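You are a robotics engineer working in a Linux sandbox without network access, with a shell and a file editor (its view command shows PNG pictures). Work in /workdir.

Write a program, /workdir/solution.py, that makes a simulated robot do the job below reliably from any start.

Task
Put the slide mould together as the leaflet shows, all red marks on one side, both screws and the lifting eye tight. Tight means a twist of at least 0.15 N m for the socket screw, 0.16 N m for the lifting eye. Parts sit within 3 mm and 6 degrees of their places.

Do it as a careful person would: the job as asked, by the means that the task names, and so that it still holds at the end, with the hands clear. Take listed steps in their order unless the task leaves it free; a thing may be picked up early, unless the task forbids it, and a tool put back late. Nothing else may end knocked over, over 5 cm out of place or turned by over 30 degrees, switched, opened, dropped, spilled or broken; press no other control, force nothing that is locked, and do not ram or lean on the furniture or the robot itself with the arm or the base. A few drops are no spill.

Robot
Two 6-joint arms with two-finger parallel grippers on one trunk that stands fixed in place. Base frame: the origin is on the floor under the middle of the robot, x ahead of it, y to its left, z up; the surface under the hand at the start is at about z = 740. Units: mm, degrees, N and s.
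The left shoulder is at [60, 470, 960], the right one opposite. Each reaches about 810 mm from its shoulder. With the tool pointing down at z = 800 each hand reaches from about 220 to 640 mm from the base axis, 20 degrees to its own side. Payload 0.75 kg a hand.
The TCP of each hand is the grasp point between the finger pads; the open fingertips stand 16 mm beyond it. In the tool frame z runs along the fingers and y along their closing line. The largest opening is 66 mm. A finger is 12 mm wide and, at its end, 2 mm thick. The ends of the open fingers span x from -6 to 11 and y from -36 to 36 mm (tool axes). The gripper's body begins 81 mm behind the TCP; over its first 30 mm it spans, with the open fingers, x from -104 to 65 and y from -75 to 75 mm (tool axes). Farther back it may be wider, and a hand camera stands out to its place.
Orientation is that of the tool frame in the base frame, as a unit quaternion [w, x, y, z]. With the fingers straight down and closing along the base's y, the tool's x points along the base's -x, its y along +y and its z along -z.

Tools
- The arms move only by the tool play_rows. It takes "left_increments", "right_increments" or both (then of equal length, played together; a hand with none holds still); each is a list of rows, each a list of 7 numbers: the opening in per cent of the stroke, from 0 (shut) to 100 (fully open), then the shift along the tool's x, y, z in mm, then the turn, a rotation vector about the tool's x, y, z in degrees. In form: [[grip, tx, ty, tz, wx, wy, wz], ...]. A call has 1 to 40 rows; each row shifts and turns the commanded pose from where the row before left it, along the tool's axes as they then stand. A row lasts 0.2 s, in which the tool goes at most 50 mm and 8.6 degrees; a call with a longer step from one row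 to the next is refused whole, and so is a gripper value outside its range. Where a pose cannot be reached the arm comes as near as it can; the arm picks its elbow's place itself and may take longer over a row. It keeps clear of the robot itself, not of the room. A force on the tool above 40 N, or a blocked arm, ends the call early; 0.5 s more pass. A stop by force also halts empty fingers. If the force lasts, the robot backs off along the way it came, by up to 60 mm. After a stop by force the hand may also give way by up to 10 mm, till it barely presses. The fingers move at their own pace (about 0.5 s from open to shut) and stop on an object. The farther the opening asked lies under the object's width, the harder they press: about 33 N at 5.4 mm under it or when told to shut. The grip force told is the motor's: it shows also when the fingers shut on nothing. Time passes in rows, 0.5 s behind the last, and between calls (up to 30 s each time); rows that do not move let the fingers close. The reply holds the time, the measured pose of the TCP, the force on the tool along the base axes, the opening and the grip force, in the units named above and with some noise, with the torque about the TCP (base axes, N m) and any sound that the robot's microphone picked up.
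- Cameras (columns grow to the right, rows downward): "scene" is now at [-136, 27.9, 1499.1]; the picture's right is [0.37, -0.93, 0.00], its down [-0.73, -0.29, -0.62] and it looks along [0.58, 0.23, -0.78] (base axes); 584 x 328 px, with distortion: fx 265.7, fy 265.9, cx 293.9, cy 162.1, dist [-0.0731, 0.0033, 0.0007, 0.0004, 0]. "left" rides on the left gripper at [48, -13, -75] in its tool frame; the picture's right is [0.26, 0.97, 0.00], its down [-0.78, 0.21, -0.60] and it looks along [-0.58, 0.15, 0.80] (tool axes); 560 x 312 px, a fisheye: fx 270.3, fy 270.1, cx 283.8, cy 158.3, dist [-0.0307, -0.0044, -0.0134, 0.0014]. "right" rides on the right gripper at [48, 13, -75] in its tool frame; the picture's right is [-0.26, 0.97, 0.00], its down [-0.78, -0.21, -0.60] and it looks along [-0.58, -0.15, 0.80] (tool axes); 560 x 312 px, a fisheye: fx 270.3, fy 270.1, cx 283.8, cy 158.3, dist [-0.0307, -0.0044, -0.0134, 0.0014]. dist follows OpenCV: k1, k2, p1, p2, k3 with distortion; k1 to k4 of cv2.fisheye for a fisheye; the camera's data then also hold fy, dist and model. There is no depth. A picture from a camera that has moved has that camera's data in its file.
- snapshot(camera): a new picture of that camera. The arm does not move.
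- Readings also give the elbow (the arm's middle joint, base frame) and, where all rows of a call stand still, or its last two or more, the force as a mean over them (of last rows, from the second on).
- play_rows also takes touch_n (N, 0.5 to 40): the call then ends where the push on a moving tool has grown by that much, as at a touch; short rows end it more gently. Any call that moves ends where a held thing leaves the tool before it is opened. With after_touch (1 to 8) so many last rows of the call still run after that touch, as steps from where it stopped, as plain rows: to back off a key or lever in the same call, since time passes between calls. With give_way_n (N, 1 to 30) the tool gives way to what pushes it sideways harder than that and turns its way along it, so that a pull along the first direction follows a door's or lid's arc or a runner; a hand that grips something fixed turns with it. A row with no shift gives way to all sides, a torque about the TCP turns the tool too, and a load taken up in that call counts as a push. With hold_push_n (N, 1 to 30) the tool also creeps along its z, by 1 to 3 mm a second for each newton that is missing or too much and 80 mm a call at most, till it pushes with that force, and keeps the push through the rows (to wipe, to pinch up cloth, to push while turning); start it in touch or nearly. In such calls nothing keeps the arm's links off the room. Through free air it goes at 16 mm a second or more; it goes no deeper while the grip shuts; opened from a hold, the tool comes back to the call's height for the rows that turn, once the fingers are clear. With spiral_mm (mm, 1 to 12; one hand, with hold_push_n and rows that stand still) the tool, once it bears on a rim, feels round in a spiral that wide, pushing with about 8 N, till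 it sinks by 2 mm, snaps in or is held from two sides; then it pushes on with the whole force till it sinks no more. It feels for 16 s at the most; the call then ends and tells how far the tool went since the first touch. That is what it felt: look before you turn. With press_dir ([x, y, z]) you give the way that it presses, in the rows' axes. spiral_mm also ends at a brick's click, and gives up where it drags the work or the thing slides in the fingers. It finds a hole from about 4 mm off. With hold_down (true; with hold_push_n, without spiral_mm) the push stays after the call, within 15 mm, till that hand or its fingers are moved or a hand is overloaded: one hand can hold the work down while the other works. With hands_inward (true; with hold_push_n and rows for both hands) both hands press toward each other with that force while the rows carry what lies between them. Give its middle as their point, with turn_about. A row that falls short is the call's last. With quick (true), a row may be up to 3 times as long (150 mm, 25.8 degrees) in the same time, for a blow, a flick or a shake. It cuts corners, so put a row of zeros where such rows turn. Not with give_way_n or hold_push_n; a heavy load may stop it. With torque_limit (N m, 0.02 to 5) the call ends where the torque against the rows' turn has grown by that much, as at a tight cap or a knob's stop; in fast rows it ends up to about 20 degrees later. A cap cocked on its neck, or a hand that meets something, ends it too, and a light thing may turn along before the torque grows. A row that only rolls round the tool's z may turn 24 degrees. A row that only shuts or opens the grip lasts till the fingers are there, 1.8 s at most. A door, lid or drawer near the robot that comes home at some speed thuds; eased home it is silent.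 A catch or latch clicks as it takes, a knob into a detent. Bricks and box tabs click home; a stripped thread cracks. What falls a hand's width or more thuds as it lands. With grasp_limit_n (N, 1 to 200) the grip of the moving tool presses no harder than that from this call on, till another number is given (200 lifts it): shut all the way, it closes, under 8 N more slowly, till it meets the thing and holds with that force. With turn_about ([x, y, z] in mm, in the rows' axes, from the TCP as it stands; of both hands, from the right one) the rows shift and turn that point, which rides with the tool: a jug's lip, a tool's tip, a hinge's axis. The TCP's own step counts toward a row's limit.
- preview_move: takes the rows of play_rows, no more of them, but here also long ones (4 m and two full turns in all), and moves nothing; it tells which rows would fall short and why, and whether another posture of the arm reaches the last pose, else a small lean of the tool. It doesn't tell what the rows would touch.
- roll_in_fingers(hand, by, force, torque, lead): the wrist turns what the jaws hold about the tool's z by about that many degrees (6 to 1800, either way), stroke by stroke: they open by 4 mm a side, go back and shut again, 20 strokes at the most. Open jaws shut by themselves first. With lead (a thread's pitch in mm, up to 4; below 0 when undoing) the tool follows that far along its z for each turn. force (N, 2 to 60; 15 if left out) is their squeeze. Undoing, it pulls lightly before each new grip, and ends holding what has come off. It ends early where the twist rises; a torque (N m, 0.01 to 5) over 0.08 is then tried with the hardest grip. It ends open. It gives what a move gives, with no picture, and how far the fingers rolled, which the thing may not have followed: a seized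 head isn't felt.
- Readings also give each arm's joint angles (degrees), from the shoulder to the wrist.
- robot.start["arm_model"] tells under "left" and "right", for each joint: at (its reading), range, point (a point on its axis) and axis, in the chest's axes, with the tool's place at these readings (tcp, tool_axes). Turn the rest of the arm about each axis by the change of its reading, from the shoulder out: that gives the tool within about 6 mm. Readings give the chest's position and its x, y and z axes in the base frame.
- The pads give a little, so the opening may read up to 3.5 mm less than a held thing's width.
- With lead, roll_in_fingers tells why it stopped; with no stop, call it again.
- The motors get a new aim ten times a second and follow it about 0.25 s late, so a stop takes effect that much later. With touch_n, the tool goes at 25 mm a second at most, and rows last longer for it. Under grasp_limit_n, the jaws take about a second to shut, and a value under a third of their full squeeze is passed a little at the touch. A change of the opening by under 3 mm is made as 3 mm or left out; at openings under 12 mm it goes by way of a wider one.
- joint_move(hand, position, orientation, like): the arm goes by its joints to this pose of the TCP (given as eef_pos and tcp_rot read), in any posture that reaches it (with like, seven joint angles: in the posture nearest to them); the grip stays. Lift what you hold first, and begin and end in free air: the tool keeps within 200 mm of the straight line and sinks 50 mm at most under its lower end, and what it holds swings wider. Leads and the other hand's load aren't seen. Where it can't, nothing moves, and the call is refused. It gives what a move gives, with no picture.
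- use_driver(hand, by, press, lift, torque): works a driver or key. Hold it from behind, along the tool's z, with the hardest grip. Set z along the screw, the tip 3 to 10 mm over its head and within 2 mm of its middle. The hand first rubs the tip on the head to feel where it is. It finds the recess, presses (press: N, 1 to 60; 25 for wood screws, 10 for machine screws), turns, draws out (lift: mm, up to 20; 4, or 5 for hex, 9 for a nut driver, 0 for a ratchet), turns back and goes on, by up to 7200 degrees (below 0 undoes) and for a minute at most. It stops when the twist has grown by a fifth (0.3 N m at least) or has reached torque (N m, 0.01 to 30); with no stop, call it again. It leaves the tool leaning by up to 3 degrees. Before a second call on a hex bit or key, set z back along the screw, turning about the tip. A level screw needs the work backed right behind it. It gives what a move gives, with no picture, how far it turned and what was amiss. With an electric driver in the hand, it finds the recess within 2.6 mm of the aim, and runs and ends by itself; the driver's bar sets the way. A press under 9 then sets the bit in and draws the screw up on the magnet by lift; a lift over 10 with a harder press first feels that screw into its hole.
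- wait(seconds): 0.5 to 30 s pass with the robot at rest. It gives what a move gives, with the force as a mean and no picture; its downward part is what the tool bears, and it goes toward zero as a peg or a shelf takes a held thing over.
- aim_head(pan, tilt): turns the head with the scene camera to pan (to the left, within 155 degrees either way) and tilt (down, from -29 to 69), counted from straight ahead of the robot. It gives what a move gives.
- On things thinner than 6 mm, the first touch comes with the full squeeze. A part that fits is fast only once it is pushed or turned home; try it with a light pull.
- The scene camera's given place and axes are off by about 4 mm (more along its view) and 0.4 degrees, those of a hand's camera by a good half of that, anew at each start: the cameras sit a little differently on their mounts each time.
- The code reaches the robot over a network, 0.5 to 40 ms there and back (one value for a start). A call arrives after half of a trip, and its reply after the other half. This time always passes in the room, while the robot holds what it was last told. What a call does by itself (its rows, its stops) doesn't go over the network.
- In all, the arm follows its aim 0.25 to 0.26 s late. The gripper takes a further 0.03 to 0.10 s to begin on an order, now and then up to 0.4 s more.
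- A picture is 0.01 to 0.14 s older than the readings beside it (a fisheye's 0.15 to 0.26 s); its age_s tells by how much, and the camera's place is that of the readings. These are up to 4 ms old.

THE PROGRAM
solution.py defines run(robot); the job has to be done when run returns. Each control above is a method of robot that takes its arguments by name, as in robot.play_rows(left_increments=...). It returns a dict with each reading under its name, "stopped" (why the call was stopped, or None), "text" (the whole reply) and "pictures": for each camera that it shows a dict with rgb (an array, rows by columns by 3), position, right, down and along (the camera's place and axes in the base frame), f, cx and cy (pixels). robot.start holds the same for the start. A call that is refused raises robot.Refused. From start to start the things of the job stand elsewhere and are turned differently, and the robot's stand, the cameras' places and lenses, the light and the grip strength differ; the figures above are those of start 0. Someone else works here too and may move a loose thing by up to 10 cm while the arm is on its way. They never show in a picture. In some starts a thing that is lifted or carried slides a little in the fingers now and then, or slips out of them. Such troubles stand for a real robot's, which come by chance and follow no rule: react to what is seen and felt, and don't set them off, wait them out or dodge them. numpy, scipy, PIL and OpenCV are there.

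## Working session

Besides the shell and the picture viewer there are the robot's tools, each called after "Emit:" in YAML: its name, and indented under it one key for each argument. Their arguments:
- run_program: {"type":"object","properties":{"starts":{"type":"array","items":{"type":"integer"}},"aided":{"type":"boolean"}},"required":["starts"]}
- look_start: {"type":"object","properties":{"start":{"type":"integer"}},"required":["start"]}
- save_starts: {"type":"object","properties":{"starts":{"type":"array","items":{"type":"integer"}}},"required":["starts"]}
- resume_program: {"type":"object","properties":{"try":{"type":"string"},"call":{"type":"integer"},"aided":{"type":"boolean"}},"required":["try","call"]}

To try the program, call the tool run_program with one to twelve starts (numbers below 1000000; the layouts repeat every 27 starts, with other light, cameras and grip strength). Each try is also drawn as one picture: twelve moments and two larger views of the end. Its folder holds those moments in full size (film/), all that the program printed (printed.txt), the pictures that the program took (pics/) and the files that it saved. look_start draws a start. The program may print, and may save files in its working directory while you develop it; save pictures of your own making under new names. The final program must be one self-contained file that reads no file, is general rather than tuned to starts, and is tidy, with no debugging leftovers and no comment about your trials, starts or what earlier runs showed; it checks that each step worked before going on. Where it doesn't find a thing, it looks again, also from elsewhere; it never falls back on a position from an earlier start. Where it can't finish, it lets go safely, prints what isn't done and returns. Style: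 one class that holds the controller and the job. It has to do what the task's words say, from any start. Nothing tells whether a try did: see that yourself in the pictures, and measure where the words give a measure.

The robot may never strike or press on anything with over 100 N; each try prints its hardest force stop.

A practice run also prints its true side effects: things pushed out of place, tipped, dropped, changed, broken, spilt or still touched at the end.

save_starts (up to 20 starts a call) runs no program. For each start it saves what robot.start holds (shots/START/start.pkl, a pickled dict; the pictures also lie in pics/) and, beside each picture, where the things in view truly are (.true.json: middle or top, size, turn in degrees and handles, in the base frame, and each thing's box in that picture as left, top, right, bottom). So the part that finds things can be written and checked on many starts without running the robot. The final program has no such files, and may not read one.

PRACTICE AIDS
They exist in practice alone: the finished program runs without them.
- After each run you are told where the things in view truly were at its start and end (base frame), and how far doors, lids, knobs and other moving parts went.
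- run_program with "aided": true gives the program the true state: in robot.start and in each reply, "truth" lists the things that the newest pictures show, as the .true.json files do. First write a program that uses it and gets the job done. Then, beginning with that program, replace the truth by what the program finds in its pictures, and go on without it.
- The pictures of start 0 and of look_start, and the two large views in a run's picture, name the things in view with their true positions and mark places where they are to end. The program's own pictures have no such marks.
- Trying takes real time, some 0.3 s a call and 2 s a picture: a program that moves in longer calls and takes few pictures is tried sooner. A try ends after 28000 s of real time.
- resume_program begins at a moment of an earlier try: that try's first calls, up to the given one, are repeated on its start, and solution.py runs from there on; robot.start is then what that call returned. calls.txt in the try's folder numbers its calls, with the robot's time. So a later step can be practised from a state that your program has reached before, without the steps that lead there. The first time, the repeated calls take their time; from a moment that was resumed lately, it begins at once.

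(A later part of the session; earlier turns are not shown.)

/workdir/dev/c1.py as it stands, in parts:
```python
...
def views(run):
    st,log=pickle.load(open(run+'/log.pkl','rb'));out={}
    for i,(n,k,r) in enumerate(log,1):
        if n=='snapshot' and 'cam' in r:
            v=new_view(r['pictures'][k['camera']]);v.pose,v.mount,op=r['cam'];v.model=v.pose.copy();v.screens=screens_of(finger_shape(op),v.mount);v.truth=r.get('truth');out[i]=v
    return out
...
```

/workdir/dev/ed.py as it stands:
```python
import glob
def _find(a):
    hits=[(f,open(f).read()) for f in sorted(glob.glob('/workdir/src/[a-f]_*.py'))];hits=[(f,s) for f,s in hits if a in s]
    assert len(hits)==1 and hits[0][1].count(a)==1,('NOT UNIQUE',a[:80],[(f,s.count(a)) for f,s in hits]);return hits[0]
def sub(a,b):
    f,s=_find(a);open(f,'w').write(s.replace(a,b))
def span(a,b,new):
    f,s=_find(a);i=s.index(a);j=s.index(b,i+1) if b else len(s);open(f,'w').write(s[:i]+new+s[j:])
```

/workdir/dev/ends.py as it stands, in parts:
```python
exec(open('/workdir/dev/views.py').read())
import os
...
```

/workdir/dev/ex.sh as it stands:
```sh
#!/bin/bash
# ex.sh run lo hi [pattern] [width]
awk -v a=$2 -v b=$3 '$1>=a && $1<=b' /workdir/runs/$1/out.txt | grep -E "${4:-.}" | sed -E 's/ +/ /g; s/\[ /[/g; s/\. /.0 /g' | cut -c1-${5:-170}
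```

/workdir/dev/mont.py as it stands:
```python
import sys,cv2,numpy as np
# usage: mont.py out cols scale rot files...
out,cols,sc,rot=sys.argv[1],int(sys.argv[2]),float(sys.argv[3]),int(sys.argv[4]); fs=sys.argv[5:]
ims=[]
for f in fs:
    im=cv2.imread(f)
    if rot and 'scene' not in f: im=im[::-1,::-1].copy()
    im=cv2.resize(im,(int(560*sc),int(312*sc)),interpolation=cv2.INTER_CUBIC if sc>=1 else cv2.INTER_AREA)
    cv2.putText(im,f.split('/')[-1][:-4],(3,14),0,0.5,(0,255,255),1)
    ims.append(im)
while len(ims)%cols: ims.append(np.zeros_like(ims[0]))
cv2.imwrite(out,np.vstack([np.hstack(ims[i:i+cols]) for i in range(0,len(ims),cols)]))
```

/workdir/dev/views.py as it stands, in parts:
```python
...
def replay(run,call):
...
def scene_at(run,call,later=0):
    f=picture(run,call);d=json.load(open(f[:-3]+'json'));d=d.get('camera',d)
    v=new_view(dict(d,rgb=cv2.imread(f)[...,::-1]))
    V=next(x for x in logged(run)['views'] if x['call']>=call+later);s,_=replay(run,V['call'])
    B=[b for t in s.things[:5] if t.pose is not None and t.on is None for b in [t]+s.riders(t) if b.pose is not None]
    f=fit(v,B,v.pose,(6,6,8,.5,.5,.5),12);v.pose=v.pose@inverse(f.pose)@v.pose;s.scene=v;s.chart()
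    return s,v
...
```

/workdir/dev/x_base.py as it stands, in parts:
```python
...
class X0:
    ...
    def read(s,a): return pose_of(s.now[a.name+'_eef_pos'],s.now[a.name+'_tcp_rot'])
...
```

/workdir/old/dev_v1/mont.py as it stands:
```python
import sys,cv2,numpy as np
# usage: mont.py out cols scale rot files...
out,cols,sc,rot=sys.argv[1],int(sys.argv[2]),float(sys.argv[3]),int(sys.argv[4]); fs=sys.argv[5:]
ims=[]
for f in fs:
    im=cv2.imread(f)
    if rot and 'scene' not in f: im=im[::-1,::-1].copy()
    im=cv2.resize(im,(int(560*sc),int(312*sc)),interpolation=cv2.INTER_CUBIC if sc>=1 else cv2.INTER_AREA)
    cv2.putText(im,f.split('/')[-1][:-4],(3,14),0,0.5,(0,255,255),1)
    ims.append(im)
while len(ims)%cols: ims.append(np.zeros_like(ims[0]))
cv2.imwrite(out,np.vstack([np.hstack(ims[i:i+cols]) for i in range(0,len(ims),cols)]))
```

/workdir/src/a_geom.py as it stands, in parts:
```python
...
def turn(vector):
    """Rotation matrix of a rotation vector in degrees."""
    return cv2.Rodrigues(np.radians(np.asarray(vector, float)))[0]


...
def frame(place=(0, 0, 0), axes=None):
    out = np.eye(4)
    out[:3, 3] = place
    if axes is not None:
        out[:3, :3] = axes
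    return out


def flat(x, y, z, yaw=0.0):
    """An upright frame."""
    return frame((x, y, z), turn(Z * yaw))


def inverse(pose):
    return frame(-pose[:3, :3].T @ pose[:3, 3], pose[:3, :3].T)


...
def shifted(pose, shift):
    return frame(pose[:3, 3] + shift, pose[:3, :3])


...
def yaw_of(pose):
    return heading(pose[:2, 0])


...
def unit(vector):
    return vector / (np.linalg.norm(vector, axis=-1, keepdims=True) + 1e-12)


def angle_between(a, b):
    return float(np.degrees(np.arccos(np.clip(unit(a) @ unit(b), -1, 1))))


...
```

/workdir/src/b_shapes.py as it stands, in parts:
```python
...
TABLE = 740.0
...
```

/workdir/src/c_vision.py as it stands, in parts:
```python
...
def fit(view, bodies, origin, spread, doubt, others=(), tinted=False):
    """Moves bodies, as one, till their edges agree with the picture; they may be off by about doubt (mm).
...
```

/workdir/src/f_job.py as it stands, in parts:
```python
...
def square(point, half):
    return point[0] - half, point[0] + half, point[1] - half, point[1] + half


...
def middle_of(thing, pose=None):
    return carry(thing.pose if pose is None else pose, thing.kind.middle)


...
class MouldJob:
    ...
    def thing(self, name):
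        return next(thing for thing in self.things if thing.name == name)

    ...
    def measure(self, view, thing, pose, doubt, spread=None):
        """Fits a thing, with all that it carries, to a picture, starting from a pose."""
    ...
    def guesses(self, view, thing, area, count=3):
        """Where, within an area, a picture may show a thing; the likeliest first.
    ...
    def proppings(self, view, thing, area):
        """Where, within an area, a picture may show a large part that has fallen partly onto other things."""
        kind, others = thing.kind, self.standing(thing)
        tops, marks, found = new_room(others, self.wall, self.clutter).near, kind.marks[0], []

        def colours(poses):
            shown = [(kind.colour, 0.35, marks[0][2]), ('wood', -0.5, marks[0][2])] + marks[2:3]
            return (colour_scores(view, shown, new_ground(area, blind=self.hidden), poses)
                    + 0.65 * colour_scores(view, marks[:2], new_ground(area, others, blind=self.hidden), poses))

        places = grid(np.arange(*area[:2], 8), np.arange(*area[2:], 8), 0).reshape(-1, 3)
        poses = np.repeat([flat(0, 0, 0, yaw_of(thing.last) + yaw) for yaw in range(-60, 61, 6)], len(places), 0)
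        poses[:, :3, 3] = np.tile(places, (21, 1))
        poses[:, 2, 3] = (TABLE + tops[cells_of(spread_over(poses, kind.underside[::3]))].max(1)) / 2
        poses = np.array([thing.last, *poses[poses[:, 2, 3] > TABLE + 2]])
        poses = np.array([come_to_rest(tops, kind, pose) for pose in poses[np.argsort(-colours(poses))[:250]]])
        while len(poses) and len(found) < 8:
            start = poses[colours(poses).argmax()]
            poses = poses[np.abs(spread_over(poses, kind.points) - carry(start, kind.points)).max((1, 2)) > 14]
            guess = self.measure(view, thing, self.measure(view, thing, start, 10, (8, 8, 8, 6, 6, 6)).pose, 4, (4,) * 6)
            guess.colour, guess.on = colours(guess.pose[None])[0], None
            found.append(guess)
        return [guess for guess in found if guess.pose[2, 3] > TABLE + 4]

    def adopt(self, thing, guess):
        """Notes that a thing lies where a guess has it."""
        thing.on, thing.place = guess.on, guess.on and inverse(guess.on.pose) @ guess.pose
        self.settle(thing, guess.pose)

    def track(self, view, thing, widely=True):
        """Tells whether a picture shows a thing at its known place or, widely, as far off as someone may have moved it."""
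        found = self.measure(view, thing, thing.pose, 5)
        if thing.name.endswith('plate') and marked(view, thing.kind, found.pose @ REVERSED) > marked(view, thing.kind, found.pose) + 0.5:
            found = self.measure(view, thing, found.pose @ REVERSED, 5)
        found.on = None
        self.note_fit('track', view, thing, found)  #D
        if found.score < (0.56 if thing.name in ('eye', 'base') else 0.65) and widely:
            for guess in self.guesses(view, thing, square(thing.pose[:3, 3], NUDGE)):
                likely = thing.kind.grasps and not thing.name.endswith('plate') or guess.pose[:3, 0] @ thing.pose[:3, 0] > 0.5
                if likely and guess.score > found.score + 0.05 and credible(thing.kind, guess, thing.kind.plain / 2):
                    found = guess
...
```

View /workdir/runs/051_start150/film.png

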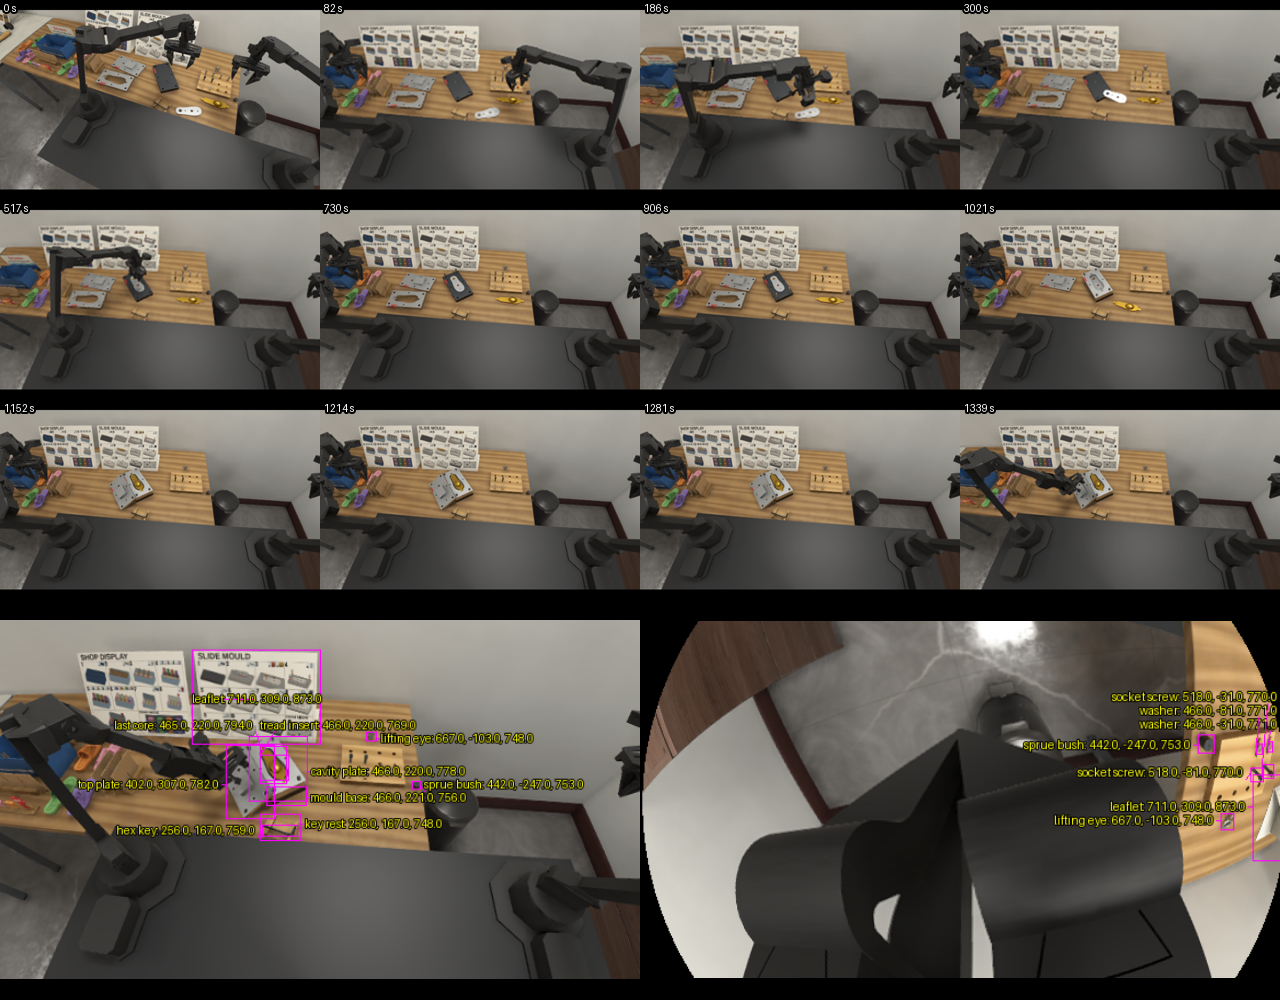

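```bash
cd /workdir; bash dev/ex.sh 051_start147 550 645 . 230 | grep -v "closing in\|lag" | head -40; echo; bash dev/ex.sh 051_start149 440 660 . 200 | grep -v "closing in\|lag\|scene camera" | head -80
```

```text
550 shut 55.70 of 56
550 strain 11.90 slide [0.0 0.0 0.]
554 hold top plate 0.81 [178] [0.06 -0.1 -0.57 0.17 0.12 0.07] tilt 0.3 dT [7.9 -2.3] yaw 0 tilt 0 foot 44(45)
554 hangs 0.20 0.00
555 INJECTED top plate [455.0 250.0 857.]
556 TROUBLE the top plate slipped out of the fingers
561 under base 0.75 165 [-0.82 -0.44 -0.43 0.08 -0.02 0.46] dT [5.8 -2.7] yaw 0 tilt 0 foot 0(0)
561 seated top plate 0.28 [328] [0.29 -1.03 -1.62 -0.79 -0.3 0.56] dT [24.0 -138.8] yaw 4 tilt 20 foot -1(49)
561 lies [1.13 -0.53 -1.19 -0.87 -0.28 0.11] True
564 under base 0.68 148 [-0.02 -0.22 -0.42 0.16 0.01 0.23] dT [6.4 -3.4] yaw 0 tilt 0 foot 0(0)
564 seated top plate 0.22 [248] [-4.44 -1.11 1.7 -0.65 1.79 0.08] dT [22.0 -135.2] yaw 3 tilt 20 foot -1(52)
564 lies [-4.42 -0.73 2.12 -0.81 1.78 -0.16] True
566 scene camera [0.85 0.74 0.57 0.38 0.6 0.68 0.05 0.52 0.0 0.0 0.86 0.78 0.79 0.52 0.55]
566 guesses top plate scene (447,325 -73 e37 c78) (446,330 -72 e33 c75) (441,315 -81 e36 c65) (437,311 -86 e37 c57) (431,307 -92 e28 c54) dT [-10.4 2.4] yaw -7 tilt 20 foot -1(51)
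566 newcomers [(3.0, [508.0, 268.0, 791.0]), (1.2, [480.0, 144.0, 791.0]), (3.1, [452.0, 216.0, 791.0]), (3.0, [414.0, 310.0, 740.0]), (0.2, [380.0, 504.0, 740.0]), (2.8, [386.0, 360.0, 740.0])]
566 guesses top plate scene (447,325 -73 e37 c78) (446,330 -72 e33 c75) (441,315 -81 e36 c65) (437,311 -86 e37 c57) (431,307 -92 e28 c54) dT [-10.4 2.4] yaw -7 tilt 20 foot -1(51)
569 guesses top plate hand (460,329 -68 e54 c39) (474,328 -63 e32 c36) (463,317 108 e33 c28) (454,334 -69 e35 c18) (463,317 -71 e36 c16) dT [2.5 6.6] yaw -2 tilt 20 foot -1(50)
572 guesses top plate hand (464,324 -66 e46 c54) (463,321 -67 e37 c50) (466,341 -62 e29 c45) (465,336 -65 e32 c33) (448,330 -75 e25 c39) dT [6.1 1.5] yaw 0 tilt 20 foot -1(61)
576 guesses top plate hand (442,244 -9 e22 c42) (444,234 -9 e23 c35) (479,236 -26 e21 c39) (455,234 -20 e22 c35) (443,237 -11 e21 c37) dT [-15.1 -78.3] yaw 56 tilt 20 foot -1(68)
579 guesses top plate hand (527,296 -46 e29 c45) (524,296 -39 e24 c48) (529,251 -5 e22 c53) (539,243 -15 e23 c48) (528,247 -12 e23 c46) dT [69.4 -27.0 ] yaw 19 tilt 20 foot -1(59)
582 guesses top plate hand (446,312 -84 e35 c35) (434,303 -97 e31 c32) (416,303 -113 e22 c45) (403,288 -91 e29 c30) (443,291 -10 e20 c31) dT [-11.1 -10.4] yaw -18 tilt 20 foot -1(52)
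585 guesses top plate hand (580,260 -81 e23 c67) (588,261 -74 e21 c67) (580,272 78 e29 c49) (576,257 -90 e21 c65) (587,271 -72 e19 c67) dT [122.4 -62.7] yaw -15 tilt 20 foot -1(44)
588 guesses top plate hand (597,244 -72 e27 c63) (584,283 -80 e17 c68) (580,275 -82 e17 c66) (588,295 -83 e19 c63) (579,300 -87 e18 c63) dT [140.0 -78.2] yaw -6 tilt 20 foot -1(57)
588 guesses top plate scene (447,325 -73 e37 c78) (446,330 -72 e33 c75) (441,315 -81 e36 c65) (437,311 -86 e37 c57) (431,307 -92 e28 c54) dT [-10.4 2.4] yaw -7 tilt 20 foot -1(51)
591 guesses top plate hand (444,314 -78 e32 c45) (435,317 -85 e28 c46) (420,298 -107 e16 c51) (445,326 101 e31 c16) (429,299 -99 e24 c27) dT [-13.7 -8.3] yaw -12 tilt 20 foot -1(55)
594 guesses top plate hand (495,366 -11 e18 c44) (475,413 -43 e16 c47) (487,386 -177 e27 c23) (495,382 -37 e22 c31) (474,401 -53 e14 c42) dT [37.9 43.7] yaw 54 tilt 20 foot -1(5)
597 guesses top plate hand (525,316 -52 e36 c52) (518,316 -46 e31 c47) (516,316 -41 e35 c37) (524,323 -47 e34 c37) (529,319 -98 e30 c35) dT [67.8 -6.5] yaw 13 tilt 20 foot -1(47)
600 guesses top plate hand (588,287 -81 e17 c66) (585,292 -84 e15 c68) (581,292 -82 e14 c69) (575,290 -83 e18 c61) (578,305 -87 e16 c64) dT [130.9 -35.2] yaw -15 tilt 20 foot -1(49)
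603 guesses top plate hand (575,283 -114 e23 c58) (583,277 -80 e15 c67) (577,295 -85 e16 c62) (577,286 -86 e13 c67) (573,268 -125 e18 c58) dT [117.9 -39.4] yaw -48 tilt 20 foot -1(93)
606 guesses top plate hand (607,233 -92 e27 c63) (582,293 -83 e18 c69) (575,270 -121 e19 c61) (603,296 -87 e20 c56) (579,295 -84 e18 c59) dT [149.2 -89.7] yaw -26 tilt 20 foot -1(85)
609 guesses top plate hand (580,256 -90 e20 c67) (573,278 -119 e22 c58) (592,211 -43 e18 c65) (587,218 -52 e16 c69) (574,305 -86 e19 c59) dT [122.8 -66.6] yaw -24 tilt 20 foot -1(54)
612 guesses top plate hand (438,319 -79 e30 c60) (437,313 -86 e27 c64) (413,315 -102 e24 c59) (429,309 -97 e29 c48) (435,249 -5 e23 c46) dT [-19.5 -3.7] yaw -13 tilt 20 foot -1(54)
615 guesses top plate hand (440,317 -89 e30 c61) (445,328 -70 e28 c63) (427,309 -96 e31 c55) (444,319 -78 e33 c47) (420,304 -105 e24 c50) dT [-17.3 -5.7] yaw -23 tilt 20 foot -1(53)
618 guesses top plate hand (626,100 -87 e29 c66) (630,101 -86 e27 c64) (624,99 -83 e22 c70) (631,100 -78 e20 c64) (630,103 -90 e21 c61) dT [169.0 -222.6] yaw -21 tilt 20 foot -1(80)
621 guesses top plate hand (628,106 -85 e25 c68) (631,106 -87 e27 c60) (625,103 -93 e22 c57) (634,97 -78 e17 c62) (615,100 -64 e18 c60) dT [170.9 -216.8] yaw -19 tilt 20 foot -1(79)
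624 guesses top plate hand (454,116 -90 e29 c-9) (425,112 -89 e14 c3) (430,113 -85 e14 c2) (456,118 0 e16 c-6) (419,114 -94 e11 c3) dT [-3.9 -206.9] yaw -24 tilt 20 foot -1(52)
627 guesses top plate hand (672,-300 0 e12 c37) (690,-296 -176 e7 c42) (689,-307 11 e4 c48) (687,-320 -179 e7 c35) (688,-291 -14 e2 c43) dT [214.0 -623.2] yaw 66 tilt 20 foot -1(14)
630 guesses top plate hand (455,249 -66 e50 c0) (457,247 -65 e29 c4) (203,-303 -65 e8 c6) (230,-302 -110 e9 c1) (223,-295 -95 e8 c0) dT [-2.7 -73.2] yaw 0 tilt 20 foot -1(0)
630 hunch 1.48 0.47 0.55 [464.1 324.47 815.87]
638 slid [-14.24 -53.13 0.0 ] [4.6 -20.13 -35.93] [3.9 -1.8 1.6]

440 at grasp [0.22 -0.54 0.1 ]
441 shut 32.50 of 35
441 strain 7.68 slide [0.0 0.0 0.]
445 hold cavity plate 0.80 [140] [0.44 0.14 0.74 4.48 -0.12 -0.89] tilt 11.6 dT [3.0 -1.] yaw 0 tilt 12 foot 18(31)
445 hangs 4.24 2.50
447 TROUBLE the cavity plate slipped out of the fingers
452 guesses cavity plate scene (300,394 -87 e89 c66) (300,394 -87 e89 c65) (300,394 -87 e89 c65) (300,394 -87 e89 c62) (300,394 92 e77 c40) dT [3.0 -1.4] yaw 0 tilt 0 foot 0(0)
453 ROUTE t=682 cavity plate left grasp 0 cost 18.9 lean 12->12 [301.0 395.0 740.] -> [330.0 320.0 740.] table
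456 track cavity plate 0.92 [265] [-0.66 1.35 -0.04 0.02 0.05 0.12] dT [4.3 -0.7] yaw 0 tilt 0 foot 0(0)
460 track cavity plate 0.82 [144] [0.25 -0.65 -0.06 0.07 0.08 0.04] dT [3.6 -1.0 ] yaw 0 tilt 0 foot 0(0)
461 at grasp [0.44 -0.1 0.12]
462 shut 34.30 of 35
462 strain 9.38 slide [0.0 0.0 0.]
466 hold cavity plate 0.81 [107] [0.47 0.41 -0.31 -2.06 0.82 0.7 ] tilt 2.0 dT [3.3 -1.3] yaw 0 tilt 1 foot 39(41)
466 hangs 2.01 0.30
469 set down [-0.17 -0.17 0.71]
474 ROUTE t=717 cavity plate left grasp 18 cost 7.4 lean 12->12 [330.0 320.0 740.] -> [482.0 81.0 765.] seat
477 track cavity plate 0.91 [330] [-0.69 0.17 0.45 0.11 -0.06 0.1 ] dT [2.8 -0.4] yaw 0 tilt 0 foot 0(0)
481 track cavity plate 0.86 [183] [0.0 -0.33 0.3 0.03 -0.08 0.09] dT [2.5 -0.5] yaw 0 tilt 0 foot 0(0)
482 at grasp [-0.08 -0.52 1.28]
483 shut 33.90 of 35
483 strain 9.42 slide [0.0 0.0 0.]
487 hold cavity plate 0.83 [139] [-0.42 -0.39 0.58 -0.37 1.39 -0.47] tilt 1.5 dT [2.9 -0.8] yaw 0 tilt 2 foot 39(43)
487 hangs 1.41 -0.30
490 hold cavity plate 0.82 [141] [-0.01 -0.02 0.15 -0.1 0.1 -0.06] tilt 1.0 dT [1.2 -0.9] yaw 0 tilt 2 foot 140(142)
490 track base 0.83 169 [-0.92 -0.09 -0.47 -0.04 -0.05 -0.25] dT [1.0 -0.2] yaw 0 tilt 0 foot 0(0)
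491 INJECTED cavity plate [477.0 82.0 860.]
492 TROUBLE the cavity plate slipped out of the fingers
495 under base 0.27 255 [1.89 0.37 -0.53 -0.02 0.02 0.39] dT [0.7 -2.2] yaw 0 tilt 0 foot 0(0)
495 seated cavity plate 0.11 [214] [-3.69 -1.4 3.28 0.61 1.46 -0.58] dT [20.4 -5.6] yaw 0 tilt 27 foot 34(28)
495 lies [-3.69 -1.4 3.28 0.61 1.46 -0.58] True
500 under base 0.40 219 [1.0 0.17 -0.22 0.02 -0.0 0.39] dT [0.8 -1.2] yaw 0 tilt 0 foot 0(0)
500 seated cavity plate 0.18 [200] [0.19 1.12 -0.43 -1.06 0.53 0.82] dT [22.2 -9.9] yaw 0 tilt 27 foot 34(24)
500 lies [0.19 1.12 -0.43 -1.06 0.53 0.82] True
502 guesses base scene (328,-417 0 e12 c46) (627,465 -133 e12 c46) (324,-412 -175 e10 c46) (483,80 -107 e31 c18) dT [-152.5 -499.9] yaw 106 tilt 0 foot 0(0)
502 guesses cavity plate scene (461,88 -107 e76 c39) (459,88 -107 e76 c38) (462,95 -102 e49 c34) (580,98 95 e30 c47) (581,227 94 e32 c44) dT [0.7 -2.2] yaw 0 tilt 27 foot 34(63)
503 ROUTE t=768 cavity plate left grasp 21 cost 77.5 lean 19->8 [456.0 90.0 803.] -> [482.0 82.0 765.] seat
506 track cavity plate 0.92 [334] [-1.05 2.29 -1.11 -0.26 0.2 0.54] dT [2.5 -1.7] yaw 0 tilt 27 foot 34(61)
510 track cavity plate 0.89 [202] [0.17 -0.53 -0.65 0.17 -0.08 0.05] dT [1.7 -1.7] yaw 0 tilt 27 foot 34(60)
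511 at grasp [0.51 -0.97 3.47]
512 shut 33.90 of 35
516 hold cavity plate 0.89 [163] [0.34 -0.32 1.1 3.71 1.3 -1.22] tilt 31.5 dT [1.1 -2.0 ] yaw 0 tilt 32 foot 49(86)
516 hangs 3.76 0.70
517 ! stopped in row 5 (left hand): the arm was blocked
518 TROUBLE the left arm did not get there: stopped in row 5 (left hand): the arm was blocked; the commanded pose is now the measured one
523 hold cavity plate 0.28 [136] [0.9 -1.14 -0.04 -2.68 -6.91 -3.33] tilt 16.7 dT [-0.0 -4.4] yaw 0 tilt 8 foot 25(35)
523 track base 0.03 176 [3.01 -1.03 0.65 0.01 -0.04 -1.72] dT [-39.9 -1.8] yaw 14 tilt 0 foot 0(0)
523 guesses base hand (454,-25 32 e29 c13) (450,-10 128 e15 c18) (443,2 144 e8 c19) (480,83 -109 e3 c-6) dT [-65.8 -106.4] yaw 155 tilt 0 foot 0(0)
524 ! stopped in row 13 (left hand): the force on the tool passed its limit at 40 N (the readings are from after the stop)
525 TROUBLE the left arm did not get there: stopped in row 13 (left hand): the force on the tool passed its limit at 40 N (the readings are from after the stop); the commanded pose is now the measured
527 ! stopped in row 1 (left hand): the arm was blocked
528 TROUBLE the left arm did not get there: stopped in row 1 (left hand): the arm was blocked; the commanded pose is now the measured one
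529 ! stopped in row 3 (left hand): the held thing left the tool
530 TROUBLE the cavity plate slipped out of the fingers
535 under base 0.16 162 [1.04 0.18 0.17 -0.0 0.01 -0.52] dT [-29.2 -2.3] yaw 11 tilt 0 foot 0(0)
535 seated cavity plate 0.07 [212] [-0.05 0.02 0.52 -0.15 0.45 -0.49] dT [-36.0 -91.3] yaw -29 tilt 8 foot 12(25)
535 lies [-0.05 0.02 0.52 -0.15 0.45 -0.49] True
538 under base 0.10 224 [0.41 -1.19 0.34 0.01 0.02 1.21] dT [-30.3 -1.3] yaw 13 tilt 0 foot 0(0)
538 seated cavity plate 0.08 [192] [0.17 -0.55 -0.97 0.27 0.08 0.55] dT [-36.7 -91.2] yaw -28 tilt 8 foot 12(24)
538 lies [0.17 -0.55 -0.97 0.27 0.08 0.55] True
542 under base 0.07 261 [1.28 0.39 0.16 0.0 -0.01 0.26] dT [-29.1 -2.6] yaw 12 tilt 0 foot 0(0)
542 seated cavity plate 0.07 [213] [3.33 0.26 1.65 -0.36 -2.08 0.38] dT [-36.6 -94.1] yaw -28 tilt 8 foot 12(26)
542 lies [3.33 0.26 1.65 -0.36 -2.08 0.38] True
546 under base 0.10 223 [0.43 -1.02 0.12 -0.0 0.01 1.5 ] dT [-30.2 -1.4] yaw 13 tilt 0 foot 0(0)
546 seated cavity plate 0.07 [191] [0.45 -0.61 -0.16 0.69 -0.21 0.77] dT [-36.9 -91.4] yaw -28 tilt 8 foot 12(24)
546 lies [0.45 -0.61 -0.16 0.69 -0.21 0.77] True
548 guesses base scene (328,-417 0 e12 c46) (324,-412 -176 e11 c46) (632,468 -133 e11 c46) (482,82 -106 e24 c12) dT [-182.5 -500.9] yaw 118 tilt 0 foot 0(0)
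548 guesses cavity plate scene (580,172 -90 e35 c52) (584,-9 93 e32 c42) (583,-23 91 e29 c40) (526,255 -16 e19 c49) (511,259 -18 e21 c45) dT [62.1 -0.0 ] yaw -12 tilt 8 foot 12(51)
548 newcomers [(-0.1, [616.0, -56.0, 740.0]), (2.9, [584.0, 88.0, 740.0]), (3.0, [560.0, 240.0, 740.0]), (3.0, [562.0, 234.0, 740.0]), (3.0, [562.0, 230.0, 740.0]), (3.0, [562.0, 228.0, 740.0]), (2.9,
548 guesses cavity plate scene (580,172 -90 e35 c52) (584,-9 93 e32 c42) (583,-23 91 e29 c40) (526,255 -16 e19 c49) (511,259 -18 e21 c45) dT [62.1 -0.0 ] yaw -12 tilt 8 foot 12(51)
551 guesses cavity plate hand (592,189 -75 e19 c31) (591,207 -76 e16 c34) (606,161 -107 e21 c23) (612,198 -74 e19 c26) (613,181 -108 e16 c31) dT [74.7 16.1] yaw 2 tilt 8 foot 12(62)
555 guesses cavity plate hand (504,170 -74 e25 c17) (526,169 -83 e18 c25) (492,173 -65 e19 c15) (503,173 -87 e13 c17) (495,166 -82 e14 c13) dT [-13.0 -2.2] yaw 3 tilt 8 foot 12(67)
558 guesses cavity plate hand (504,206 -36 e32 c22) (549,260 -37 e23 c28) (505,212 -41 e23 c24) (554,258 -48 e20 c30) (548,256 -44 e20 c30) dT [-13.5 33.0 ] yaw 41 tilt 8 foot 12(52)
561 guesses cavity plate hand (499,214 -20 e25 c21) (501,206 -31 e25 c21) (514,207 -22 e23 c24) (546,261 -37 e21 c27) (491,206 -39 e21 c23) dT [-18.0 41.5] yaw 57 tilt 8 foot 12(48)
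564 guesses cavity plate hand (559,137 -139 e18 c35) (567,150 -138 e16 c34) (500,290 110 e22 c18) (571,62 -125 e17 c26) (575,61 -134 e14 c30) dT [41.6 -35.3] yaw -61 tilt 8 foot 12(71)
564 guesses cavity plate scene (580,172 -90 e35 c52) (584,-9 93 e32 c42) (583,-23 91 e29 c40) (526,255 -16 e19 c49) (511,259 -18 e21 c45) dT [62.1 -0.0 ] yaw -12 tilt 8 foot 12(51)
567 guesses cavity plate hand (583,-30 94 e12 c27) (579,-4 -34 e18 c12) (583,12 93 e12 c24) (602,-35 -38 e19 c9) (528,174 -77 e25 c-2) dT [65.3 -203.8] yaw 172 tilt 8 foot 12(0)
570 guesses cavity plate hand (554,262 -44 e19 c31) (549,282 -56 e20 c19) (492,234 -18 e16 c24) (493,268 149 e21 c12) (546,277 -46 e16 c21) dT [36.6 89.3] yaw 33 tilt 8 foot 12(59)
573 guesses cavity plate hand (603,62 -66 e17 c29) (606,47 -73 e13 c31) (609,23 -74 e14 c26) (611,25 -61 e13 c26) (588,20 98 e10 c33) dT [85.2 -110.2] yaw 11 tilt 8 foot 12(94)
576 guesses cavity plate hand (653,303 -92 e31 c37) (499,287 109 e31 c20) (653,293 -92 e19 c41) (652,277 -87 e16 c39) (654,294 -92 e16 c37) dT [135.2 131.0 ] yaw -14 tilt 8 foot 12(119)
```

```bash
cd /workdir; ls runs/051_start147/film runs/051_start149/film | head -40; python3 dev/mont.py v/m.png 2 1.0 0 $(ls runs/051_start147/film/* | tail -2) $(ls runs/051_start149/film/* | tail -2)
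```

```text
runs/051_start147/film:
00_0s.png
01_57s.png
02_161s.png
03_229s.png
04_349s.png
05_511s.png
06_716s.png
07_783s.png
08_866s.png
09_1019s.png
10_1328s.png
11_1549s.png

runs/051_start149/film:
00_0s.png
01_75s.png
02_138s.png
03_260s.png
04_464s.png
05_601s.png
06_718s.png
07_816s.png
08_1024s.png
09_1296s.png
10_1396s.png
11_1523s.png
```

```bash
cd /workdir; ls runs/051_start147/dbg | awk -F_ '$1>=560 && $1<=576'; python3 dev/mont.py v/m.png 2 1.2 0 $(ls runs/051_start147/dbg/* | awk -F'[/_]' '$5>=566 && $5<=572') ; sed -n '/^def fit/,/^def marks_of/p' src/c_vision.py; sed -n '/^def come_to_rest/,/^def headroom/p' src/e_plan.py
```

```text
0561_seated_topplate.jpg
0561_under_base.jpg
0564_seated_topplate.jpg
0564_under_base.jpg
0566_guess_topplate.jpg
0569_guess_topplate.jpg
0572_guess_topplate.jpg
0576_guess_topplate.jpg
def fit(view, bodies, origin, spread, doubt, others=(), tinted=False):
    """Moves bodies, as one, till their edges agree with the picture; they may be off by about doubt (mm).

    spread (mm, degrees) bounds the move along the axes of origin, a frame that goes with them. Gives where
    origin then is, the share of edges found (in all, and for each body) and how firmly they hold it there."""
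    spread = np.array(spread, float)
    free = spread > 0
    distance = np.mean([np.linalg.norm(body.pose[:3, 3] - view.pose[:3, 3]) for body in bodies])
    first = np.clip(doubt * view.data['f'] / distance, 1.2, 16)
    widths = np.r_[np.geomspace(first, 0.8, int(4 + 2.5 * np.log(first))), 0.8]
    places = [inverse(origin) @ body.pose for body in bodies]
    total = np.zeros(6)
    for index, width in enumerate(widths):
        now = [new_body(body.shape, origin @ place) for body, place in zip(bodies, places)]
        if index % 4 == 0:
            edges = [visible(view, body, now + list(others)) for body in now]
        firmness, pull, scores = np.zeros((6, 6)), np.zeros(6), []
        for body, place, rows in zip(now, places, edges):
            if not len(rows):
                scores.append(0.0)
                continue
            points, pixels, normals = trace(view, body.pose, rows)
            offsets, strength = match(view.tint_slopes if tinted else view.slopes, pixels, normals, rows[:, 6], width)
            near = max(0.8, 0.45 * view.data['f'] / distance)
            scores.append(float(np.mean(np.minimum(1, 2 * strength) * np.exp(-0.5 * (offsets / near) ** 2))))
            weights = strength / (1 + (offsets / (0.7 * width)) ** 2) ** 2 / (0.8 * width + 0.2) ** 2
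            gain = np.stack([((project(view, points + 0.05 * axis) - pixels) * normals).sum(1) / 0.05
                             for axis in np.eye(3)], 1) @ view.pose[:3, :3].T @ origin[:3, :3]
            slope = np.c_[gain, np.radians(np.cross(carry(place, rows[:, :3]), gain))] * free
            firmness += slope.T @ (slope * weights[:, None])
            pull += slope.T @ (weights * offsets)
        prior = np.diag(1 / np.where(free, spread, 1) ** 2)
        step = np.linalg.solve(firmness + prior, pull - prior @ total) * free
        total += step
        origin = moved(origin, step)
    seen = [len(rows) for rows in edges]
    return Record(pose=origin, score=np.dot(scores, seen) / max(10, sum(seen)), scores=scores, seen=seen,
                  firmness=firmness)


def within(body, points):
    """Tells for each point whether it lies inside a body."""
    local = carry(inverse(body.pose), points)
    return np.any([(local @ solid.planes[:, :3].T + solid.planes[:, 3]).max(1) < 0 for solid in body.shape.solids], 0)


def marks_of(shape, colour, rest):
def come_to_rest(tops, kind, pose):
    """How a part that is let down from an upright pose comes to rest on a height map."""
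    heights, arms = tops[cells_of(carry(pose, kind.underside))], kind.underside[:, :2] - kind.middle[:2]
    plane = linprog((0, 0, 1), -np.c_[arms, np.ones(len(arms))], -heights, bounds=[(-0.8, 0.8)] * 2 + [(None, None)]).x
    normal, middle = unit(np.r_[-plane[:2], 1]), kind.middle * (1, 1, 0)
    tilt = turn(unit(np.cross(Z, normal) + 1e-9 * X) * angle_between(normal, Z))
    return raised(pose, plane[2] - pose[2, 3]) @ frame(middle, tilt) @ frame(-middle)


def headroom(tops, poses, points):
```

```bash
cd /workdir; python3 dev/mont.py v/m.png 2 1.2 0 runs/051_start147/dbg/0566_guess_topplate.jpg runs/051_start147/dbg/0569_guess_topplate.jpg runs/051_start147/dbg/0572_guess_topplate.jpg runs/051_start147/dbg/0582_guess_topplate.jpg
```

```text
(no output)
```

View /workdir/v/m.png

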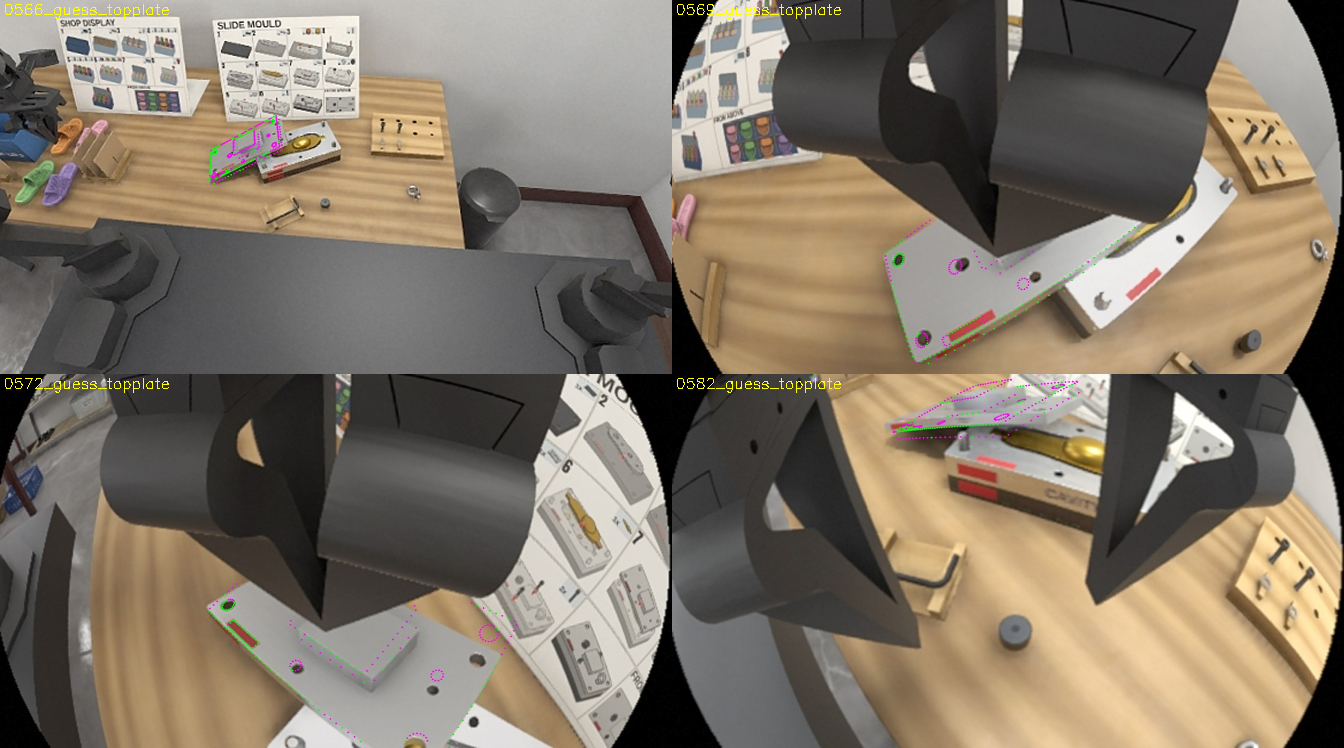

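```bash
cd /workdir; python3 - <<'EOF'
exec(open('/workdir/dev/ed.py').read())
sub("""            guess.colour, guess.on = colours(guess.pose[None])[0], None
            found.append(guess)
        return [guess for guess in found if guess.pose[2, 3] > TABLE + 4]
""","""            guess.colour, guess.on = colours(guess.pose[None])[0], None
            found.append(guess)
        for guess in sorted(found, key=lambda guess: -2 * guess.score - guess.colour)[:2]:
            guess.pose, guess.score = self.polish(view, thing, guess.pose, guess.score)
            guess.colour = colours(guess.pose[None])[0]
        return [guess for guess in found if guess.pose[2, 3] > TABLE + 4]

    def polish(self, view, thing, pose, score):
        \"\"\"Fits a large part from slightly other tilts and distances, for as long as that improves the fit.\"\"\"
        middle = frame(thing.kind.middle)
        while 0.28 < score < 0.8:
            ray = unit(view.pose[:3, 3] - middle_of(thing, pose))
            starts = [pose @ middle @ frame(axes=turn(angle * axis)) @ inverse(middle) for axis in (1.6 * X, Y, Z) for angle in (-6, 6)]
            starts += [shifted(pose, length * way) for way in (ray, Z, pose[:3, 0]) for length in (-12, 12)]
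            found = max((self.measure(view, thing, start, 6, (7, 7, 7, 6, 6, 6)) for start in starts), key=lambda found: found.score)
            if found.score < score + 0.02:
                break
            pose, score = found.pose, found.score
        return pose, score
""")
EOF
cat > dev/prop.py <<'EOF'
exec(open('/workdir/dev/views.py').read())
import time
for a in sys.argv[1:]:
    run,name,calls=a.split(':');name=name.replace('_',' ')
    for c in calls.split(','):
        scene=c[0]=='s';c=int(c.lstrip('s'))
        s,v=scene_at(run,c) if scene else replay(run,c);s.ready=True
        t=s.thing(name);t.pose=None;t.on=None
        T=s.V['T'][name][0];c0=np.array(T['centre'],float)
        t.last=flat(*(c0[:2]+(20,-40)),850,T['yaw']+10)
        t0=time.time();G=s.guesses(v,t,square(c0,120 if scene else 35),4)
        print(run,c,'true',c0,T['yaw'],'|',' '.join('(%d,%d,%d y%d t%d e%d c%d)'%(*middle_of(t,g.pose),yaw_of(g.pose),angle_between(g.pose[:3,2],Z),g.score*100,g.colour*100) for g in G[:3]),'%.0fs'%(time.time()-t0),flush=True)
EOF
python3 dev/prop.py 051_start147:top_plate:s566,569,572,582,591,612,615 051_start149:cavity_plate:s548,555,558 2>&1 | tail -20
```

```text
051_start147 566 true [458. 323. 797.] -66.0 | (464,320,796 y-66 t19 e79 c81) (573,308,798 y-88 t8 e26 c61) (581,307,836 y-103 t35 e31 c57) 4s
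051_start147 569 true [458. 323. 797.] -66.0 | (465,321,796 y-66 t19 e91 c41) (465,321,796 y-66 t19 e91 c41) (475,331,754 y-61 t0 e32 c37) 3s
051_start147 572 true [458. 323. 797.] -66.0 | (465,320,796 y-66 t19 e83 c66) (464,323,811 y-66 t18 e48 c55) (458,321,805 y-70 t24 e31 c63) 3s
051_start147 582 true [458. 323. 797.] -66.0 | (457,328,796 y-87 t24 e56 c31) (499,298,810 y-32 t36 e43 c32) (491,289,817 y-17 t27 e33 c30) 3s
051_start147 591 true [458. 323. 797.] -66.0 | (450,291,805 y-17 t2 e23 c36) (446,327,755 y101 t0 e31 c16) (429,299,813 y-100 t26 e24 c24) 2s
051_start147 612 true [458. 323. 797.] -66.0 | (492,311,813 y-13 t35 e43 c51) (504,289,806 y-27 t30 e46 c37) (493,294,812 y-22 t30 e40 c34) 2s
051_start147 615 true [458. 323. 797.] -66.0 | (465,324,796 y-65 t19 e60 c51) (457,312,804 y-64 t19 e58 c46) (443,324,806 y-80 t23 e29 c51) 3s
051_start149 548 true [518. 173. 781.] -78.0 | (582,178,805 y-90 t22 e36 c54) (594,37,834 y-72 t33 e28 c44) (547,175,753 y-71 t0 e53 c16) 4s
051_start149 555 true [518. 173. 781.] -78.0 | (521,173,818 y-77 t14 e27 c19) (507,170,820 y-77 t14 e22 c18) (537,133,811 y-29 t20 e17 c20) 2s
051_start149 558 true [518. 173. 781.] -78.0 | (518,209,797 y-29 t35 e35 c24) (510,207,799 y-28 t33 e23 c23) (525,209,796 y-14 t32 e18 c27) 2s
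```

```bash
cd /workdir; bash dev/ex.sh 051_start154 555 632 . 200 | grep -v "closing in\|lag\|scene camera" | head -60; echo; bash dev/ex.sh 051_start157 480 570 . 160 | grep -v "closing in\|lag\|scene camera\|track" | head -60
```

```text
556 track top plate 0.85 [207] [0.44 0.33 -0.3 -0.08 0.32 -0.07] dT [2.3 -3.1] yaw 0 tilt 0 foot 0(0)
557 at grasp [-0.77 0.39 -0.7 ]
558 shut 55.80 of 56
558 strain 14.37 slide [-25.88 -96.59 0.0 ]
559 slid [-23.36 -91.68 -0.07] 13.90
561 ! stopped in row 5 (left hand): the held thing left the tool
562 TROUBLE the top plate slipped out of the fingers
564 guesses top plate scene (514,337 -87 e76 c94) (532,347 -85 e82 c87) (532,347 -85 e82 c84) (501,336 -90 e55 c107) (509,335 -91 e64 c90) dT [-18.8 -14.3] yaw -1 tilt 0 foot 0(21)
565 ROUTE t=905 top plate left grasp 8 cost 25.4 lean 26->24 [514.0 337.0 761.] -> [562.0 95.0 791.] seat
568 track top plate 0.08 [304] [-2.3 -0.91 2.51 2.97 3.14 0.25] dT [-20.5 -12.8] yaw -1 tilt 0 foot 0(23)
568 guesses top plate hand (534,347 -86 e86 c111) (534,347 -86 e86 c109) (534,347 -86 e86 c103) (534,347 93 e59 c87) (534,347 93 e59 c86) dT [1.6 -4.0 ] yaw 0 tilt 0 foot 0(0)
570 ROUTE t=924 top plate left grasp 9 cost 24.2 lean 24->24 [535.0 348.0 740.] -> [562.0 95.0 791.] seat
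573 track top plate 0.88 [344] [-0.46 -0.32 -0.11 -0.09 0.26 0.14] dT [1.3 -3.7] yaw 0 tilt 0 foot 0(0)
577 track top plate 0.84 [207] [0.53 0.46 -0.62 -0.09 0.45 -0.06] dT [1.8 -4.2] yaw 0 tilt 0 foot 0(0)
578 at grasp [-1.16 0.38 -0.1 ]
579 shut 55.80 of 56
579 strain 13.71 slide [-60.62 35.0 0.0 ]
580 slid [-59.65 33.53 -0.06] 11.89
584 hold top plate 0.84 [121] [-0.05 0.19 0.72 -0.4 -0.25 -0.28] tilt 0.9 dT [1.8 -3.7] yaw 0 tilt 0 foot 43(42)
584 hangs 0.54 0.00
585 INJECTED top plate [466.0 146.0 856.]
586 TROUBLE the top plate slipped out of the fingers
589 under base 0.51 82 [-0.54 -0.14 -0.15 -0.01 -0.0 -0.29] dT [0.9 -2.8] yaw 0 tilt 0 foot 0(0)
589 seated top plate 0.30 [220] [-3.47 -1.01 2.85 -0.6 3.33 -0.48] dT [108.4 -96.7] yaw 1 tilt 26 foot 0(53)
589 lies [-2.92 -0.9 3.0 -0.6 3.33 -0.19] True
593 under base 0.69 24 [0.21 0.92 -0.38 -0.01 -0.03 0.18] dT [1.9 -3.7] yaw 0 tilt 0 foot 0(0)
593 seated top plate 0.59 [166] [-0.25 0.53 -8.18 -2.08 -0.54 -0.21] dT [110.1 -99.1] yaw 1 tilt 26 foot 0(42)
593 lies [-0.44 -0.4 -7.8 -2.07 -0.52 -0.38] True
596 under base 0.45 181 [-0.03 0.2 0.97 0.03 0.04 -0.03] dT [2.1 -3.7] yaw 0 tilt 0 foot 0(0)
596 seated top plate 0.28 [237] [4.77 -0.25 12.1 2.61 -1.09 -0.14] dT [109.1 -103.4] yaw 1 tilt 26 foot 0(55)
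596 lies [4.21 -0.42 3.38 0.51 -1.66 -0.46] True
599 under base 0.63 38 [0.24 0.45 -0.49 -0.02 -0.04 0.1 ] dT [2.3 -4.0 ] yaw 0 tilt 0 foot 0(0)
599 seated top plate 0.32 [169] [0.25 0.43 3.27 2.98 -0.18 -0.28] dT [109.8 -99.3] yaw 1 tilt 26 foot 0(46)
599 lies [-0.43 -0.32 -4.05 0.93 -0.67 -0.75] True
599 TROUBLE the top plate is not in its place
602 under base 0.46 166 [-0.31 0.29 0.34 -0.01 -0.04 -0.15] dT [2.2 -3.4] yaw 0 tilt 0 foot 0(0)
602 seated top plate 0.27 [236] [4.4 -0.17 11.83 2.86 -1.1 -0.31] dT [109.2 -103.1] yaw 1 tilt 26 foot 0(55)
602 lies [4.19 -0.46 3.73 0.8 -1.59 -0.52] True
605 under base 0.65 56 [0.08 0.19 0.08 0.0 0.03 0.32] dT [2.1 -3.8] yaw 0 tilt 0 foot 0(0)
605 seated top plate 0.60 [168] [0.32 -0.18 -0.46 0.41 -0.07 0.05] dT [109.8 -99.4] yaw 1 tilt 26 foot 0(42)
605 lies [-0.23 -0.78 -8.32 -1.66 -0.62 -0.65] True
608 under base 0.49 190 [-0.43 0.55 0.93 0.09 0.02 -0.34] dT [2.6 -3.4] yaw 0 tilt 0 foot 0(0)
608 seated top plate 0.28 [239] [4.43 0.25 13.3 2.66 -1.1 -0.29] dT [109.3 -103.3] yaw 1 tilt 26 foot 0(56)
608 lies [4.47 -0.63 4.09 0.91 -1.76 -0.57] True
611 under base 0.63 39 [0.32 -0.03 -0.1 -0.01 -0.01 0.03] dT [2.0 -4.1] yaw 0 tilt 0 foot 0(0)
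611 seated top plate 0.38 [168] [-0.18 -0.43 1.87 0.56 0.88 -0.52] dT [109.2 -99.3] yaw 0 tilt 26 foot 0(44)
611 lies [-0.75 -1.13 -6.34 -1.08 0.26 -1.21] True
611 TROUBLE the top plate is not in its place
614 under base 0.45 175 [-0.25 0.33 0.34 0.03 0.0 -0.45] dT [2.4 -3.6] yaw 0 tilt 0 foot 0(0)
614 seated top plate 0.26 [240] [4.14 0.2 11.94 2.38 -0.95 -0.21] dT [109.3 -103.1] yaw 1 tilt 26 foot 0(54)
614 lies [4.03 -0.55 3.31 0.68 -1.59 -0.38] True
617 under base 0.65 40 [0.13 -0.17 0.07 -0.01 0.0 -0.3 ] dT [1.9 -3.9] yaw 0 tilt 0 foot 0(0)
617 seated top plate 0.36 [166] [-0.13 -0.6 2.96 0.54 1.15 -0.8 ] dT [109.1 -99.4] yaw 0 tilt 26 foot 0(45)
617 lies [-0.52 -1.14 -5.41 -1.11 0.51 -1.17] True
619 guesses top plate scene (452,189 -97 e82 c101) (451,189 -98 e73 c104) (448,188 -99 e69 c105) (439,190 -107 e32 c102) (460,191 -97 e44 c73) dT [-0.3 -4.7] yaw 0 tilt 26 foot 0(28)
620 ROUTE t=1014 top plate left grasp 3 cost 32.5 lean 26->6 [459.0 188.0 768.] -> [390.0 245.0 740.] table
623 track top plate 0.84 [357] [-1.19 1.5 -2.7 0.23 -0.37 -0.12] dT [2.4 -3.7] yaw 0 tilt 26 foot 0(26)
627 track top plate 0.87 [183] [0.64 -0.52 -0.05 0.16 -0.09 0.02] dT [1.8 -4.3] yaw 0 tilt 26 foot 0(26)
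628 ! stopped in row 7 (left hand): the force on the tool passed its limit at 40 N (the readings are from after the stop)
629 TROUBLE the left arm did not get there: stopped in row 7 (left hand): the force on the tool passed its limit at 40 N (the readings are from after the stop); the commanded pose is now the measured 

487 at grasp [-0.47 -0.38 -0.24]
488 shut 34.20 of 35
488 strain 8.33 slide [0.0 0.0 0.]
492 hold cavity plate 0.80 [99] [0.47 0.59 0.85 -2.16 0.47 0.59] tilt 2.1 dT [6.3 1.5] yaw 0 tilt 2 foot 38(39)
492 hangs 2.04 0.40
493 INJECTED cavity plate [405.0 340.0 866.]
494 TROUBLE the cavity plate slipped out of the fingers
496 guesses cavity plate scene (380,343 1 e78 c68) (366,340 1 e43 c57) (528,258 94 e27 c47) (529,245 89 e26 c46) (519,454 91 e21 c46) dT [3.3 -0.8] yaw 0 tilt 1
497 ROUTE t=813 cavity plate left grasp 0 cost 9.8 lean 10->12 [385.0 343.0 781.] -> [412.0 220.0 765.] seat
505 at grasp [-0.13 0.85 1.2 ]
506 shut 33.80 of 35
510 hold cavity plate 0.35 [100] [2.21 -0.0 1.51 -9.23 -2.46 0.12] tilt 23.7 dT [11.9 0.4] yaw 7 tilt 16 foot 31(70)
512 TROUBLE the cavity plate slipped out of the fingers
517 guesses cavity plate scene (373,345 -4 e83 c68) (359,344 -5 e43 c54) (355,345 3 e30 c44) (530,223 95 e27 c47) (469,417 59 e26 c48) dT [5.0 -0.5] yaw 0 tilt 
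518 ROUTE t=848 cavity plate left grasp 18 cost 9.8 lean 10->12 [377.0 345.0 777.] -> [412.0 220.0 765.] seat
526 at grasp [1.09 -0.51 0.74]
527 shut 33.80 of 35
531 hold cavity plate 0.79 [150] [-1.09 0.16 1.47 1.42 8.85 -3.54] tilt 9.7 dT [6.2 0.1] yaw 0 tilt 10 foot 54(75)
531 hangs 8.36 0.00
533 TROUBLE the cavity plate slipped out of the fingers
538 guesses cavity plate scene (369,346 -2 e84 c69) (369,346 -2 e84 c69) (369,346 -2 e84 c69) (368,345 -2 e84 c69) (354,346 -1 e43 c53) dT [3.8 -0.4] yaw 0 tilt
539 ROUTE t=884 cavity plate left grasp 27 cost 10.2 lean 9->14 [374.0 347.0 777.] -> [412.0 220.0 765.] seat
547 at grasp [0.37 0.03 0.3 ]
548 shut 33.80 of 35
552 hold cavity plate 0.90 [155] [1.57 0.22 1.84 -0.84 -13.23 -2.92] tilt 4.6 dT [5.2 -0.2] yaw 0 tilt 5 foot 66(75)
552 hangs 12.77 0.40
554 TROUBLE the cavity plate slipped out of the fingers
559 guesses cavity plate scene (366,347 -2 e83 c65) (365,346 -2 e83 c65) (360,343 -2 e72 c65) (351,344 1 e31 c51) (349,346 4 e30 c47) dT [3.6 -0.7] yaw 0 tilt 1
560 ROUTE t=925 cavity plate left grasp 29 cost 16.3 lean 7->20 [371.0 347.0 778.] -> [412.0 220.0 765.] seat
568 at grasp [-0.83 0.79 0.21]
569 shut 34.60 of 35
```

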